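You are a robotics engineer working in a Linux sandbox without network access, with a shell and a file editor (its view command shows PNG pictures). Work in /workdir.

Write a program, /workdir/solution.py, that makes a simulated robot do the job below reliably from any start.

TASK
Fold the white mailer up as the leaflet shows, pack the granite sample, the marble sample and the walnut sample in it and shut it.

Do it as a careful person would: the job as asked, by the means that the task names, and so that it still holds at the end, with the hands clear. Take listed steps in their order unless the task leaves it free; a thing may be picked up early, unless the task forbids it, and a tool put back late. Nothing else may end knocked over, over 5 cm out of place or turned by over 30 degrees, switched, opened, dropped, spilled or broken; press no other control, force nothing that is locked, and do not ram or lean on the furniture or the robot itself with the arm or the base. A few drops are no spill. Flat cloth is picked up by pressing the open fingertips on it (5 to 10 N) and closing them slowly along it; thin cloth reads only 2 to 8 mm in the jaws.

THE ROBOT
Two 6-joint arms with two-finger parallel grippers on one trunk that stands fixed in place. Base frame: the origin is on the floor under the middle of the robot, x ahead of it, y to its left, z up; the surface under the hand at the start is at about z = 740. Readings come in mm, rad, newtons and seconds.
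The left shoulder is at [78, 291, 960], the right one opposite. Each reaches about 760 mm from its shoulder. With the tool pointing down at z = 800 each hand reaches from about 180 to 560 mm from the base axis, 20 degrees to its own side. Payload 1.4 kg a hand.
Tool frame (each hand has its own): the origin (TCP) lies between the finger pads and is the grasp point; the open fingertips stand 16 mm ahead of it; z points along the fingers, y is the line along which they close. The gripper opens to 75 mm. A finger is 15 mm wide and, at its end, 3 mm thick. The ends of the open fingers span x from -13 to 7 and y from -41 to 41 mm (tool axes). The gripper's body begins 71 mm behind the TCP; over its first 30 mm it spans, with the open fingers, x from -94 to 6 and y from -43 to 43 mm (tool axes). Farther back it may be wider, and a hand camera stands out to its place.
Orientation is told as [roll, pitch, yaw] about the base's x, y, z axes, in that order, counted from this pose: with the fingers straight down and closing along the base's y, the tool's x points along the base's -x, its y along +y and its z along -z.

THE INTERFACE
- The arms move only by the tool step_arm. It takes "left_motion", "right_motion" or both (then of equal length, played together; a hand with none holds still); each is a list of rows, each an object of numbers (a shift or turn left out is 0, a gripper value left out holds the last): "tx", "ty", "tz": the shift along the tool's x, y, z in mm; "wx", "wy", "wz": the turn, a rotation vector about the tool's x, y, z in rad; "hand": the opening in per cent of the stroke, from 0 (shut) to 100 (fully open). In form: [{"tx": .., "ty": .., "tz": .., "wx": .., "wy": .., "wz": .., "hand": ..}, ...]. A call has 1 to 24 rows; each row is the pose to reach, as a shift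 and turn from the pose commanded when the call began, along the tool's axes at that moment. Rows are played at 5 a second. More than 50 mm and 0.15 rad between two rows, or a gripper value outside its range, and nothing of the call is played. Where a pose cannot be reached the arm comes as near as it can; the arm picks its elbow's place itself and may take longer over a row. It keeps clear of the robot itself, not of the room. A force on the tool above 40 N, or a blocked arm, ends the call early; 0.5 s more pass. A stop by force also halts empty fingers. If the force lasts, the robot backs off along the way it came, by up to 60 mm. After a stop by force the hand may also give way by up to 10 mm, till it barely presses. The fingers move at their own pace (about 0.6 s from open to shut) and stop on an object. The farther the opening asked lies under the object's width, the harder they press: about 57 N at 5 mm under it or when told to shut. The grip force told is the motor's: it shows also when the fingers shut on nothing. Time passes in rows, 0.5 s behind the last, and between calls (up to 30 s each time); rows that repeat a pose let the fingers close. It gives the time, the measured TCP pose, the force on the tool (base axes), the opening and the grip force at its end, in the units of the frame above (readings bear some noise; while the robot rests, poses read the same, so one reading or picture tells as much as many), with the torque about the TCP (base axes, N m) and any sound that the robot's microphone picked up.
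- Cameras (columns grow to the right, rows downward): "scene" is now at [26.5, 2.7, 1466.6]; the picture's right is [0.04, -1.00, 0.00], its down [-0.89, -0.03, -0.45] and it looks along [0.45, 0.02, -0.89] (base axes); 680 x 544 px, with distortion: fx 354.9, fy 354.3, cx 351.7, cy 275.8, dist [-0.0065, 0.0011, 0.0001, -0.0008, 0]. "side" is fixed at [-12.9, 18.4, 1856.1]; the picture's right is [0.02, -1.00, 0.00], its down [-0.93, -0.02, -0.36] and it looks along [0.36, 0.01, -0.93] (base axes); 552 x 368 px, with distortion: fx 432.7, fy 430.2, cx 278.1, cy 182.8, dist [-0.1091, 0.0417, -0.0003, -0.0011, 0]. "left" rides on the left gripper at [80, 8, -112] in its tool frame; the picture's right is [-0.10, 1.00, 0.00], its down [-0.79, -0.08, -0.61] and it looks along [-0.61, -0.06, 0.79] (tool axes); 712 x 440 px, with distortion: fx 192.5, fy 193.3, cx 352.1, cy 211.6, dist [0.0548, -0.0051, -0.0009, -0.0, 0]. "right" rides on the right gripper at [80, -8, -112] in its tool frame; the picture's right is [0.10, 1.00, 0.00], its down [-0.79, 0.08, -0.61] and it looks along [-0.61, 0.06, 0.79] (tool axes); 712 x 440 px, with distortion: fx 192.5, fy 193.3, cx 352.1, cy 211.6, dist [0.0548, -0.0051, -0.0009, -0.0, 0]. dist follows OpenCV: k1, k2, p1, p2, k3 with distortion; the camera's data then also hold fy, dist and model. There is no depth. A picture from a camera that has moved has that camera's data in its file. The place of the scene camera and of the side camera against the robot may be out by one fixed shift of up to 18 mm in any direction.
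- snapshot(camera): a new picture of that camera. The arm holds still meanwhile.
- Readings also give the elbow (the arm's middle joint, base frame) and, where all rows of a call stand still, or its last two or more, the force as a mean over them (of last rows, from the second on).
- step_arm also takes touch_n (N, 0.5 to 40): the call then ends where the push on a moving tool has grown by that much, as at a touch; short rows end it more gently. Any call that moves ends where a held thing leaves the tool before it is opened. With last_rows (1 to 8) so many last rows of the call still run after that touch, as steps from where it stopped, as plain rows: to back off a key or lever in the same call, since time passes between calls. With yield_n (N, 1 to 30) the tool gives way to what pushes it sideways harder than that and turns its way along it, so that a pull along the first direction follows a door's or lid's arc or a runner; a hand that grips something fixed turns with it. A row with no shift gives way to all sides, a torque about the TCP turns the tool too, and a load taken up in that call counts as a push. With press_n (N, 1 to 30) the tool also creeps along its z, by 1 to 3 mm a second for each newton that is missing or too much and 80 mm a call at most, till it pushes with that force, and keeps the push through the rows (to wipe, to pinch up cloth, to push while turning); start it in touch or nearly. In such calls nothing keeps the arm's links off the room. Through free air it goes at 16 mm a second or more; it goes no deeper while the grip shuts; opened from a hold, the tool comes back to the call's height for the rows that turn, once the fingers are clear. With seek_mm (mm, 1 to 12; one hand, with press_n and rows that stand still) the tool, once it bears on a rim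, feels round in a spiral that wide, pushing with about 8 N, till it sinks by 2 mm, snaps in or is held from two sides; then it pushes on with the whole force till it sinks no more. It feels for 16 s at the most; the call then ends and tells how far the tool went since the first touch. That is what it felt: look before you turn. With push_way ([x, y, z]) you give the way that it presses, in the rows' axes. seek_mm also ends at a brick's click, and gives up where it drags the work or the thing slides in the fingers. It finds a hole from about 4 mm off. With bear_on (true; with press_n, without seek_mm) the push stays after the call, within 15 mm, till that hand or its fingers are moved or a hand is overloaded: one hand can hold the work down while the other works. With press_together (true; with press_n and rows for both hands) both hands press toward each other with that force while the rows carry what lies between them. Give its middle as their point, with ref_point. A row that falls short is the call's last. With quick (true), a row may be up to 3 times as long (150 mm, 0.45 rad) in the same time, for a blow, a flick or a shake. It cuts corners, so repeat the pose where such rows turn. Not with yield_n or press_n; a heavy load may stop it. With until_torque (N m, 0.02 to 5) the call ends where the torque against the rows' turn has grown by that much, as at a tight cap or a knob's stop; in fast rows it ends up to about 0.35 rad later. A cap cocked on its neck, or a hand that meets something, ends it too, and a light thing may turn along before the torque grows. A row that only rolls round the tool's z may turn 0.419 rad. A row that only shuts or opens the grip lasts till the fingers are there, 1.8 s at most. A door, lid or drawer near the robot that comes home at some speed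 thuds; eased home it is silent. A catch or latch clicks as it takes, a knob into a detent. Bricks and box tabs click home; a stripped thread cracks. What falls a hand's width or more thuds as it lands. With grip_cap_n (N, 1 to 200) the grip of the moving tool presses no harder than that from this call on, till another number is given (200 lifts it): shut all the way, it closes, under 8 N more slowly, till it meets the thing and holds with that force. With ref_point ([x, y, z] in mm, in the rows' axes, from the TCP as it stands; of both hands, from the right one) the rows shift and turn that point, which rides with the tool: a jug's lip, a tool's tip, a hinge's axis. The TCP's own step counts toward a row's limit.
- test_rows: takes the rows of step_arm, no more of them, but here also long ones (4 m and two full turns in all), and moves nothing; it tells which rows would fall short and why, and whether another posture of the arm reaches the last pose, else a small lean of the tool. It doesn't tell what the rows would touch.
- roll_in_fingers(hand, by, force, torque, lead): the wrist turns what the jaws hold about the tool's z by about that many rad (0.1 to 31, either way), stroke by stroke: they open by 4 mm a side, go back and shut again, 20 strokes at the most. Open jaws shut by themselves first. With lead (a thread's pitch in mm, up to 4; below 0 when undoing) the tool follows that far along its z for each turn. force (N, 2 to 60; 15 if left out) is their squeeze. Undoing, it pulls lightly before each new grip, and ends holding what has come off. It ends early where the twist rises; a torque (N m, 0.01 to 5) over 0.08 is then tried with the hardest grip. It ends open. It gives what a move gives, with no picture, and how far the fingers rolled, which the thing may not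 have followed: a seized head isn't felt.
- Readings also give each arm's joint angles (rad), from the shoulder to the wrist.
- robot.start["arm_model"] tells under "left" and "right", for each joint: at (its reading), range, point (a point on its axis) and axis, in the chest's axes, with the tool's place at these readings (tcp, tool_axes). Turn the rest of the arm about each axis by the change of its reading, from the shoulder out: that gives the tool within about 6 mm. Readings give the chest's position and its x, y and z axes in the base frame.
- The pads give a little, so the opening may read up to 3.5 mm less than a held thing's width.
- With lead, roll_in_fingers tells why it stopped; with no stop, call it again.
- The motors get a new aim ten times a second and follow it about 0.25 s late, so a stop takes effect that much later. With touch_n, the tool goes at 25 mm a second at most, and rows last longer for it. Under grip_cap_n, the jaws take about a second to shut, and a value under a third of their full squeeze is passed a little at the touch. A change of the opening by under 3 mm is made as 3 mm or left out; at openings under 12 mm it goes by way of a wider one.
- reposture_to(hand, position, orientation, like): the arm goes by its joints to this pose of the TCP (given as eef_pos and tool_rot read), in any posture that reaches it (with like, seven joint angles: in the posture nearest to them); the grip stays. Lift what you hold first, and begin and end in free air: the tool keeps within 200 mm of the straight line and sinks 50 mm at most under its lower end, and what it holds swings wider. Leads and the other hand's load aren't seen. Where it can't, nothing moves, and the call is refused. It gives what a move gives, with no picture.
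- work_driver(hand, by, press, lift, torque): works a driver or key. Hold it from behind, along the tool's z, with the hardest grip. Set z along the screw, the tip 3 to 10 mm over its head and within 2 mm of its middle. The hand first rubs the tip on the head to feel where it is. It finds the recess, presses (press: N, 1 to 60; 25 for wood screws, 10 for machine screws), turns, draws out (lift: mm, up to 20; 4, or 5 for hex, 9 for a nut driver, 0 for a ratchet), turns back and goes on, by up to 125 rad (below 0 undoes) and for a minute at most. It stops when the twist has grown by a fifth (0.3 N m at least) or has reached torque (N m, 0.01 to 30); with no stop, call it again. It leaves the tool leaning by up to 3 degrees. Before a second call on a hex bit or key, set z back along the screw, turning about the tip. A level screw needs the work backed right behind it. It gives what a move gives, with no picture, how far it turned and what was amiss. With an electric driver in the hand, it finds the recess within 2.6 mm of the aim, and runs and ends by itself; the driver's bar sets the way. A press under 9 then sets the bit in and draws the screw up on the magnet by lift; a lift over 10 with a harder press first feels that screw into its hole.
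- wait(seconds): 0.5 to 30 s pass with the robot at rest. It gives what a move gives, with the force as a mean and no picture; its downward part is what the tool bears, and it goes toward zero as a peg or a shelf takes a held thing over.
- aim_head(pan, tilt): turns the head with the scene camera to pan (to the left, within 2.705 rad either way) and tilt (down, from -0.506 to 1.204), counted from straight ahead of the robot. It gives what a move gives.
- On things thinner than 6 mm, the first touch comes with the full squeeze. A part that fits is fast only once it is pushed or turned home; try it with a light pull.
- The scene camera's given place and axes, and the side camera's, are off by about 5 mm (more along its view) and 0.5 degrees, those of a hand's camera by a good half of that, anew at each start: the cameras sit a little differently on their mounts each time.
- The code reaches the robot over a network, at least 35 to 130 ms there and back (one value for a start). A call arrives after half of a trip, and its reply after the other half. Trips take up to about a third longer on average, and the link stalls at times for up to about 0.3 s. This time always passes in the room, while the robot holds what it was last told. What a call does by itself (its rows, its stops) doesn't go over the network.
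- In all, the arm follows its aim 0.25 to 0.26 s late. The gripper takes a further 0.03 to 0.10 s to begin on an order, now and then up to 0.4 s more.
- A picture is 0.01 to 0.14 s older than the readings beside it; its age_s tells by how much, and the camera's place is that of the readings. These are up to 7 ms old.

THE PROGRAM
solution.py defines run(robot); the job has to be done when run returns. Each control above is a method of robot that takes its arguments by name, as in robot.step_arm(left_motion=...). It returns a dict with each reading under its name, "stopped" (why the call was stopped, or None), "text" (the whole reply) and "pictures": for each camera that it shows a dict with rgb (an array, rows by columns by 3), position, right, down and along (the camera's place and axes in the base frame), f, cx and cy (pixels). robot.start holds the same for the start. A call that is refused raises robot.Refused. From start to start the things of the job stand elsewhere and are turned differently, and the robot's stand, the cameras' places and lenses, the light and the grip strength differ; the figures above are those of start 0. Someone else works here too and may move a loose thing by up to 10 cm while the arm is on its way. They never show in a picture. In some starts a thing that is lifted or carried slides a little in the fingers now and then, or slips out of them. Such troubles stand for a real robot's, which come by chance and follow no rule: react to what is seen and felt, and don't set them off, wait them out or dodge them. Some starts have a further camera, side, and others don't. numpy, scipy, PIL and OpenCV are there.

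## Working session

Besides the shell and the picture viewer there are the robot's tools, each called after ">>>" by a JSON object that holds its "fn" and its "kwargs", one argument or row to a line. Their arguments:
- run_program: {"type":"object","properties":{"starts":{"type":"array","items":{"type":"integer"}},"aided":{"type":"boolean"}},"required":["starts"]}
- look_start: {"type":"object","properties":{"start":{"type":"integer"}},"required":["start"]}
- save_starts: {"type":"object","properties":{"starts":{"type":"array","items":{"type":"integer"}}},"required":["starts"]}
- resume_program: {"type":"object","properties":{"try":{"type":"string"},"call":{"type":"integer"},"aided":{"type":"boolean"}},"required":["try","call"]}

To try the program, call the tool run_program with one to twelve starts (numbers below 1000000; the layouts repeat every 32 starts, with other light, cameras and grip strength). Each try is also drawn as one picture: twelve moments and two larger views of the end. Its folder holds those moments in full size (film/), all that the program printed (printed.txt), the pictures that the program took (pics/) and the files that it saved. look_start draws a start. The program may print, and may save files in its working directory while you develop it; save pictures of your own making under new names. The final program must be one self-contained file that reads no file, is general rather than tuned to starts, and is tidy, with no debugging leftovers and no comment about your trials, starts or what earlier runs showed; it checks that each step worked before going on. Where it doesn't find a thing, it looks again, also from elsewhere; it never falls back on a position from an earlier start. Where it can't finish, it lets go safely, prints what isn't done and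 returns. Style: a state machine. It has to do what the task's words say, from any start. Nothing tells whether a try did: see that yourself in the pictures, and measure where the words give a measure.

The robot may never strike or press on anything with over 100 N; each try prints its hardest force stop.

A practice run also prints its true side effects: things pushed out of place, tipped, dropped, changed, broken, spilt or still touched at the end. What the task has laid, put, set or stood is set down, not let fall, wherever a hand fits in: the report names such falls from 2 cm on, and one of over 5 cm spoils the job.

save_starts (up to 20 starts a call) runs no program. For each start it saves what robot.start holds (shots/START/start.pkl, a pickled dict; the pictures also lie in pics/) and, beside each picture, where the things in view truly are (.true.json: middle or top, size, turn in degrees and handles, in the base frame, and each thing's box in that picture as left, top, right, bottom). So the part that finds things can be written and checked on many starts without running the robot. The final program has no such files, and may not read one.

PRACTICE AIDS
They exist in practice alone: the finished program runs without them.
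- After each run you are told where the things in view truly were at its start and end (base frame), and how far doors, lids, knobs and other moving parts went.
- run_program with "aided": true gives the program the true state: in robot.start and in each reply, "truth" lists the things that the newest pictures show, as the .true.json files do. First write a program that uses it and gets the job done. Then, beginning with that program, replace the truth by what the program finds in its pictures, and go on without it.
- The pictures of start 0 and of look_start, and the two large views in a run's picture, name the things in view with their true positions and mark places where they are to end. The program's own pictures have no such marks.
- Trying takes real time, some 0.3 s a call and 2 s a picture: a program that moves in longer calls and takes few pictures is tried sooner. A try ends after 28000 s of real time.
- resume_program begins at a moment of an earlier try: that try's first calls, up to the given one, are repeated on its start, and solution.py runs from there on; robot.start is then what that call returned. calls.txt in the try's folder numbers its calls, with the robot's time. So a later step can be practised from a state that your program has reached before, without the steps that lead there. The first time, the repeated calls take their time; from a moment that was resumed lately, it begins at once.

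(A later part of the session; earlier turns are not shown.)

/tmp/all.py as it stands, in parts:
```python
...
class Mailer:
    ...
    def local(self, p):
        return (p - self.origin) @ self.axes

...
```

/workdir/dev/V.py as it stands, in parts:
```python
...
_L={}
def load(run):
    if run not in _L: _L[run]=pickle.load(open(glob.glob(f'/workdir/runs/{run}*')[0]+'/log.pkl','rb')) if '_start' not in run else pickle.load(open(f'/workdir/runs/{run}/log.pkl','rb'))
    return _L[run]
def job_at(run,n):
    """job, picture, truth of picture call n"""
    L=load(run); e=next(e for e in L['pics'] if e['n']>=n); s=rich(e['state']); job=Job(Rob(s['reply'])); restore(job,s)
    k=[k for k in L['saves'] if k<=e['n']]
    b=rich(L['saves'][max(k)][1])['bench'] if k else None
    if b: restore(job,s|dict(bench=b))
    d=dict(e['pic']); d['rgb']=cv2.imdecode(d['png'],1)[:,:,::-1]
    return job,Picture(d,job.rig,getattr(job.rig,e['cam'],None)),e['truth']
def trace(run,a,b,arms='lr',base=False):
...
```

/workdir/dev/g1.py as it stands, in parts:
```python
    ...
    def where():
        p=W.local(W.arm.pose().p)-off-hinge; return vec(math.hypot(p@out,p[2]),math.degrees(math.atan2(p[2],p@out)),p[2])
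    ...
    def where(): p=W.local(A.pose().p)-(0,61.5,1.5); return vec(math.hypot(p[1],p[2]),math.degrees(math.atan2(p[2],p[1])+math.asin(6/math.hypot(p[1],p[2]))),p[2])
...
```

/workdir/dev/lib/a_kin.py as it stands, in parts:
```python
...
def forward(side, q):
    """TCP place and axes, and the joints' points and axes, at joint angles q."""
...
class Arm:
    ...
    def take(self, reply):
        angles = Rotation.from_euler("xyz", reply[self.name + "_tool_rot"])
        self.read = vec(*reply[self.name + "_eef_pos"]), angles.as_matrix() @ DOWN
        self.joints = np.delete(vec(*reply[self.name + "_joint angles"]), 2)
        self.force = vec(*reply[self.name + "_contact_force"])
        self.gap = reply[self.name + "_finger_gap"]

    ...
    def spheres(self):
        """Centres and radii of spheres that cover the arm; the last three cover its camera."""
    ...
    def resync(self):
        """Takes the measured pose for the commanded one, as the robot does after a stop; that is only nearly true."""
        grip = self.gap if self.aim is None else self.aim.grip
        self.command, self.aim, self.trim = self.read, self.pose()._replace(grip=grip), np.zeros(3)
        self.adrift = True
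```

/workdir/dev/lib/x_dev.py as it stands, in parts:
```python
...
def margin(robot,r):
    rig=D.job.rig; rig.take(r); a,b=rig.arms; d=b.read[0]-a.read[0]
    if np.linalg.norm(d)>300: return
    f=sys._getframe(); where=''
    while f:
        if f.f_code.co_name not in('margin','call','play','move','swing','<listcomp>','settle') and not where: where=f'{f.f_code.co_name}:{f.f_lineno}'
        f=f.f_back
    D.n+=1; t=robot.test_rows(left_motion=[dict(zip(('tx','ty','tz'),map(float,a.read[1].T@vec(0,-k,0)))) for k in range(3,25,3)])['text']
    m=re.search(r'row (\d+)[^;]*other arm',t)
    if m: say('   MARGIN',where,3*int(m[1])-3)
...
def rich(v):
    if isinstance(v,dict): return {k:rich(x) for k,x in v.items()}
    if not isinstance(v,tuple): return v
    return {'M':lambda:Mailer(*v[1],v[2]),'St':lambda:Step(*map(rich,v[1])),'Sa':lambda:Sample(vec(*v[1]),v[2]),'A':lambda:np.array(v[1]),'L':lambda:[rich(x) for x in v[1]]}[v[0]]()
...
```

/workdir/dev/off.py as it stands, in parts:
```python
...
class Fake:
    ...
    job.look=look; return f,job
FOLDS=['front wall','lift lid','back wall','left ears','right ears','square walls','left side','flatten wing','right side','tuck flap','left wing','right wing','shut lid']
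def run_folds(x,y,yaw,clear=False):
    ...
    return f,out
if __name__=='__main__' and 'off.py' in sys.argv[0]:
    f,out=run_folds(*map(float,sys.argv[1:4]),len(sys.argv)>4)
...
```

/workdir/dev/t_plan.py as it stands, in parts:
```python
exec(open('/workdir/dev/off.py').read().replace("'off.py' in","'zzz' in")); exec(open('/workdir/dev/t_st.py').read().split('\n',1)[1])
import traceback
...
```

```bash
cd /workdir/dev; cat > mkterms.py <<'E'
# collects calibration terms of logged runs -> terms.pkl
exec(open('/workdir/dev/V.py').read())
out={}
for r in sorted(glob.glob('/workdir/runs/0[5-9]*_*')):
    run=r.split('/')[-1]
    if int(run[:3])<55: continue
    try: L=load(run)
    except Exception: continue
    k=[k for k,v in L['saves'].items() if v[0]=='front wall']
    if k: s=rich(L['saves'][min(k)][1]); out[int(run.split('start')[1])]=[a['terms'] for a in s['arms']],s['mailer'].pose
    _L.clear()
pickle.dump(out,open('terms.pkl','wb')); print(sorted(out))
E
python3 mkterms.py; cat > offs.py <<'E'
# offs.py x y yaw [steps]: worst margins of the fold steps over all logged calibrations
exec(open('/workdir/dev/off.py').read().replace("'off.py' in","'zzz' in"))
TERMS=pickle.load(open('/workdir/dev/terms.pkl','rb')); _fj=fake_job; _note=Fake.note
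def note(s,k,v):
    if v<s.worst.get(k,1e9):
        f=sys._getframe(); w=''
        while f and not w:
            if 'f_fold' in f.f_code.co_filename or 'g_carry' in f.f_code.co_filename:
                if f.f_code.co_name not in('move','swing'): w=f'{f.f_code.co_name}:{f.f_lineno}'
            f=f.f_back
        s.worst[k]=v; s.__dict__.setdefault('where',{})[k]=w
Fake.note=note
def report(s): w=s.worst; s.worst={}; return {k:(v,s.where[k]) for k,v in w.items()}
Fake.report=report
def sweep(x,y,yaw,starts=None):
    global fake_job
    res={}
    for st in starts or TERMS:
        def fake_job(*a):
            f,job=_fj(*a)
            for arm,t in zip(job.rig.arms,TERMS[st][0]): arm.terms[:]=t; arm.resync()
            return f,job
        for name,r in run_folds(x,y,yaw)[1].items():
            if isinstance(r,str): print(st,name,r); continue
            for k,(v,w) in r.items(): res.setdefault((name,k),[]).append((round(v),st,w))
    for (name,k),v in res.items():
        v.sort()
        if v[0][0]<(2 if 'joint' in k else 1 if 'keep' in k else 25): print(' ',name,k,v[0],[a[0] for a in v[1:4]],'med',v[len(v)//2][0])
if 'offs.py' in sys.argv[0]:
    if len(sys.argv)>4: FOLDS[:]=sys.argv[4].split(',')
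    sweep(*map(float,sys.argv[1:4]))
E
cat > /tmp/t4.py <<'E'
exec(open('/workdir/dev/offs.py').read().replace("'offs.py' in","'zzz' in"))
FOLDS[:]=['front wall']
for st in (33,40,41,49): print(st,TERMS[st][1]); sweep(*TERMS[st][1],[st])
E
python3 /tmp/t4.py; time python3 offs.py 462 -10 -90 "front wall"
```

```text
[0, 1, 2, 5, 6, 9, 10, 12, 13, 14, 15, 20, 21, 33, 35, 37, 39, 40, 41, 43, 47, 48, 49, 50, 52]
33 [468.86 -10.37 267.97]
  front wall links (5, 33, 'scoop:133') [] med 5
40 [459.66 -10.63 -90.16]
  front wall links (9, 40, 'scoop:133') [] med 9
41 [462.09 -39.62 -90.  ]
  front wall links (18, 41, 'scoop:133') [] med 18
49 [412.42 -60.34 -90.43]
  front wall links (20, 49, 'scoop:133') [] med 20
  front wall links (-1, 6, 'scoop:133') [2, 3, 3] med 7
real	0m11.613s
user	0m11.504s
sys	0m0.108s
```

```bash
cd /workdir/dev; cat > /tmp/t5.py <<'E'
exec(open('/workdir/dev/V.py').read())
for run,n in (('076_start40',148),('076_start33',178)):
    t=next(t for t in load(run)['trace'] if t[1][0]==n); job=job_at(run,n-3)[0]; job.rig.take(rich(t)[2]); m=job.mailer; S=[]
    for a in job.rig.arms:
        p,R,pts,_=forward(a.side,a.joints); K=np.vstack([pts[2:5],p+R@[-44,0,-120],p+R@[80,8*a.side,-112],p]); print(a.name,[m.local(k).round().astype(int).tolist() for k in K],a.joints.round(2).tolist())
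        S.append(np.linspace(K[:3],K[1:4],12).transpose(1,0,2).reshape(-1,3))
    D=cdist(*S); i,j=np.unravel_index(D.argmin(),D.shape); print(D.min(),i/12,j/12)
    A,B=[a.spheres() for a in job.rig.arms]; D=cdist(A[0],B[0])-A[1][:,None]-B[1]; i,j=np.unravel_index(D.argmin(),D.shape); print('spheres',D.min(),i,j,m.local(A[0][i]),m.local(B[0][j]))
E
python3 /tmp/t5.py
```

```text
left [[-191, -152, 286], [-84, 71, 237], [-80, 79, 163], [-58, 73, 123], [-123, -29, 92], [-23, 21, 11]] [0.45, 1.32, 0.69, 1.02, 1.06, -0.11]
right [[165, -295, 442], [-6, -154, 320], [-13, -148, 247], [-14, -139, 202], [109, -131, 192], [27, -117, 83]] [0.88, 0.57, 1.74, 0.69, 1.7, -0.69]
159.74319195979635 0.3333333333333333 1.9166666666666667
spheres 52.33944838213591 8 12 [-147.8  -62.6  266.1] [ -13.5 -148.   247.1]
left [[-186, -165, 280], [-88, 64, 237], [-85, 72, 163], [-61, 66, 124], [-123, -37, 91], [-20, 14, 15]] [0.44, 1.34, 0.64, 1.04, 1.02, -0.13]
right [[168, -291, 435], [-8, -153, 318], [-13, -149, 244], [-11, -141, 198], [113, -132, 195], [36, -122, 81]] [0.87, 0.62, 1.67, 0.76, 1.72, -0.68]
154.95622578323187 0.3333333333333333 1.8333333333333333
spheres 47.64987504946109 8 12 [-147.2  -73.2  262.6] [ -12.5 -149.   244. ]
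```

```bash
cd /workdir/dev; python3 -c "
exec(open('V.py').read())
trace('076_start49',397,424,'l')
print()
trace('076_start49',520,546,'r')" | cut -c1-100; grep -n "snapshot" ../runs/076_start49/calls.txt | awk '$1>0' | sed -n '/^3[89][0-9]\|^4[0-3][0-9]/p' | cut -d: -f1 | tr '\n' ' '
```

```text
397 l aim[227.3 -11.5   6. ] at[229.4 -10.6   6. ] F[5 2 2] g0
398 l aim[115.4 -11.4 100.9] at[117.2 -12.6 100.8] F[ 4 -3  0] g75
399 l aim[ 95.  -11.3  47.6] at[103.4 -13.2  46.9] F[ 0 -1  3] g72
400 l aim[ 95.8 -11.3  23.4] at[108.9 -13.1  23.6] F[0 0 2] g31
401 l aim[ 95.8 -11.3  23.4] at[102.1 -11.6  23.7] F[0 0 0] g31
402 l aim[ 93.1 -11.3  10. ] at[ 96.3 -10.3  13.8] F[ 2 -1  8] g37
403 l aim[ 93.1 -11.3  10. ] at[ 96.4 -10.4  11.6] F[ 3 -5 15] g38
404 l aim[ 93.1 -11.3  10. ] at[ 95.8 -10.7  10.9] F[ 4 -4 16] g38
405 l aim[ 93.1 -11.3  10. ] at[ 95.3 -11.   10.3] F[ 4 -6 17] g38
406 l aim[104.1 -11.3  12. ] at[104.9  -7.7  10.8] F[ 0 -1 12] g16
407 l aim[106.6 -11.3  13. ] at[99.2 -8.2 10.6] F[ 0 -1  4] g6
408 l aim[106.6 -11.3  13. ] at[ 97.8 -10.9   9.7] F[ 1 -1  3] g5
409 l aim[109.3 -11.4   8. ] at[ 99.  -10.6   5.6] F[-4 -1 14] g16
410 l aim[106.6 -11.3  13. ] at[94.7 -9.8  8.6] F[-1  3 -2] g16
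411 l aim[106.6 -11.3  13. ] at[98.2 -9.9  8.8] F[-1  3 -1] g5
412 l aim[106.6 -11.3  13. ] at[98.2 -9.9  8.8] F[-1  2 -2] g5
413 l aim[109.3 -11.4   8. ] at[102.2  -9.8   5.1] F[-7 -1 12] g15
414 l aim[106.6 -11.3  13. ] at[96.4 -8.3  8.4] F[-2  2 -1] g16
415 l aim[106.6 -11.3  13. ] at[100.2  -8.2   8.1] F[-1  3  2] g5
416 l aim[106.6 -11.3  13. ] at[100.2  -8.3   8.1] F[0 2 0] g5
417 l aim[109.3 -11.4   8. ] at[100.1  -7.5   6.1] F[ 0 -2  7] g16
418 l aim[106.6 -11.3  13. ] at[96.1 -6.6  9.5] F[-2  1 -1] g16
419 l aim[106.6 -11.3  13. ] at[99.8 -8.   9.1] F[ 4 -1  1] g5
420 l aim[106.6 -11.3  13. ] at[99.8 -8.   9.1] F[ 4 -2  1] g5
421 l aim[109.3 -11.4   8. ] at[102.8  -7.3   5.5] F[-5  0 12] g15
422 l aim[106.6 -11.3  13. ] at[95.6 -6.3 10.5] F[-3  4 -2] g15
423 l aim[106.3 -11.3  77. ] at[ 97.3 -14.5  72.9] F[0 0 2] g0
424 l aim[106.3 -11.3  77. ] at[106.2 -11.6  74.3] F[-2  2 -1] g0

522 r aim[233.9  -9.7  62.6] at[234.4  -9.4  63.3] F[ 0 -4  2] g28
523 r aim[233.9  -9.7  10.6] at[233.7 -10.5  12.3] F[ 1 -3  2] g28
524 r aim[233.9  -9.7  10.6] at[233.6 -10.4  10.2] F[ 1 -4  2] g28
525 r aim[233.9  -9.7  10.6] at[233.3 -10.2  10. ] F[ 0 -2 -2] g28
526 r aim[233.9  -9.7  10.6] at[234.6  -7.8  10.3] F[ 0 -3  1] g28
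527 r aim[233.9  -9.7   2.6] at[235.3  -7.9   2.2] F[ 0  3 10] g28
528 r aim[223.9  -9.7   2.2] at[230.8  -8.1   2. ] F[ 6  4 12] g28
529 r aim[223.9  -9.7   2.2] at[223.6  -8.5   2.9] F[6 0 3] g28
530 r aim[200.6  -9.7  61. ] at[200.2  -8.   58.7] F[ 3 -1  0] g28
531 r aim[184.8  -9.7  72.4] at[180.7  -7.7  72.3] F[ 2  3 -1] g28
532 r aim[184.8  -9.7  72.4] at[179.7  -7.6  72.5] F[2 1 0] g28
533 r aim[234.9  -9.7 100.8] at[235.1  -8.6  99.3] F[ 0 -1 -1] g28
536 r aim[265.  -11.9  60. ] at[265.3 -12.4  60. ] F[0 0 2] g0
537 r aim[226. -12.   6.] at[226.4 -12.7   5.5] F[ 2  4 -3] g0
538 r aim[114.1 -12.3 100.9] at[109.2 -12.9 101.4] F[-1  1  2] g75
539 r aim[ 93.7 -12.3  47.6] at[ 95.2 -13.9  47.2] F[0 0 4] g72
540 r aim[ 94.5 -12.3  23.4] at[ 95.3 -10.1  25.5] F[-3  2  1] g31
541 r aim[ 94.5 -12.3  23.4] at[ 94.3 -10.8  24.9] F[1 0 3] g29
542 r aim[ 91.8 -12.3  10. ] at[ 91.2 -10.2  10.5] F[ 3 -3  2] g36
543 r aim[ 91.8 -12.3  10. ] at[ 90.8 -10.7  10. ] F[-1  2  1] g36
544 r aim[ 91.8 -12.3  10. ] at[ 91.  -12.1  10.2] F[-2  3  0] g36
545 r aim[103.1 -15.2  10.9] at[103.1 -15.2  10.9] F[0 0 0] g14
546 r aim[103.1 -15.2  10.9] at[103.2 -15.2  10.9] F[0 0 0] g14
380 381 394 395 432 433 434 436 
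```

```bash
cd /workdir; wc -l dev/lib/*.py
```

```text
   255 dev/lib/a_kin.py
   137 dev/lib/b_rig.py
   121 dev/lib/c_box.py
   331 dev/lib/d_see.py
   121 dev/lib/e_bench.py
   594 dev/lib/f_fold.py
   340 dev/lib/g_carry.py
   280 dev/lib/h_job.py
   119 dev/lib/x_dev.py
  2298 total
```

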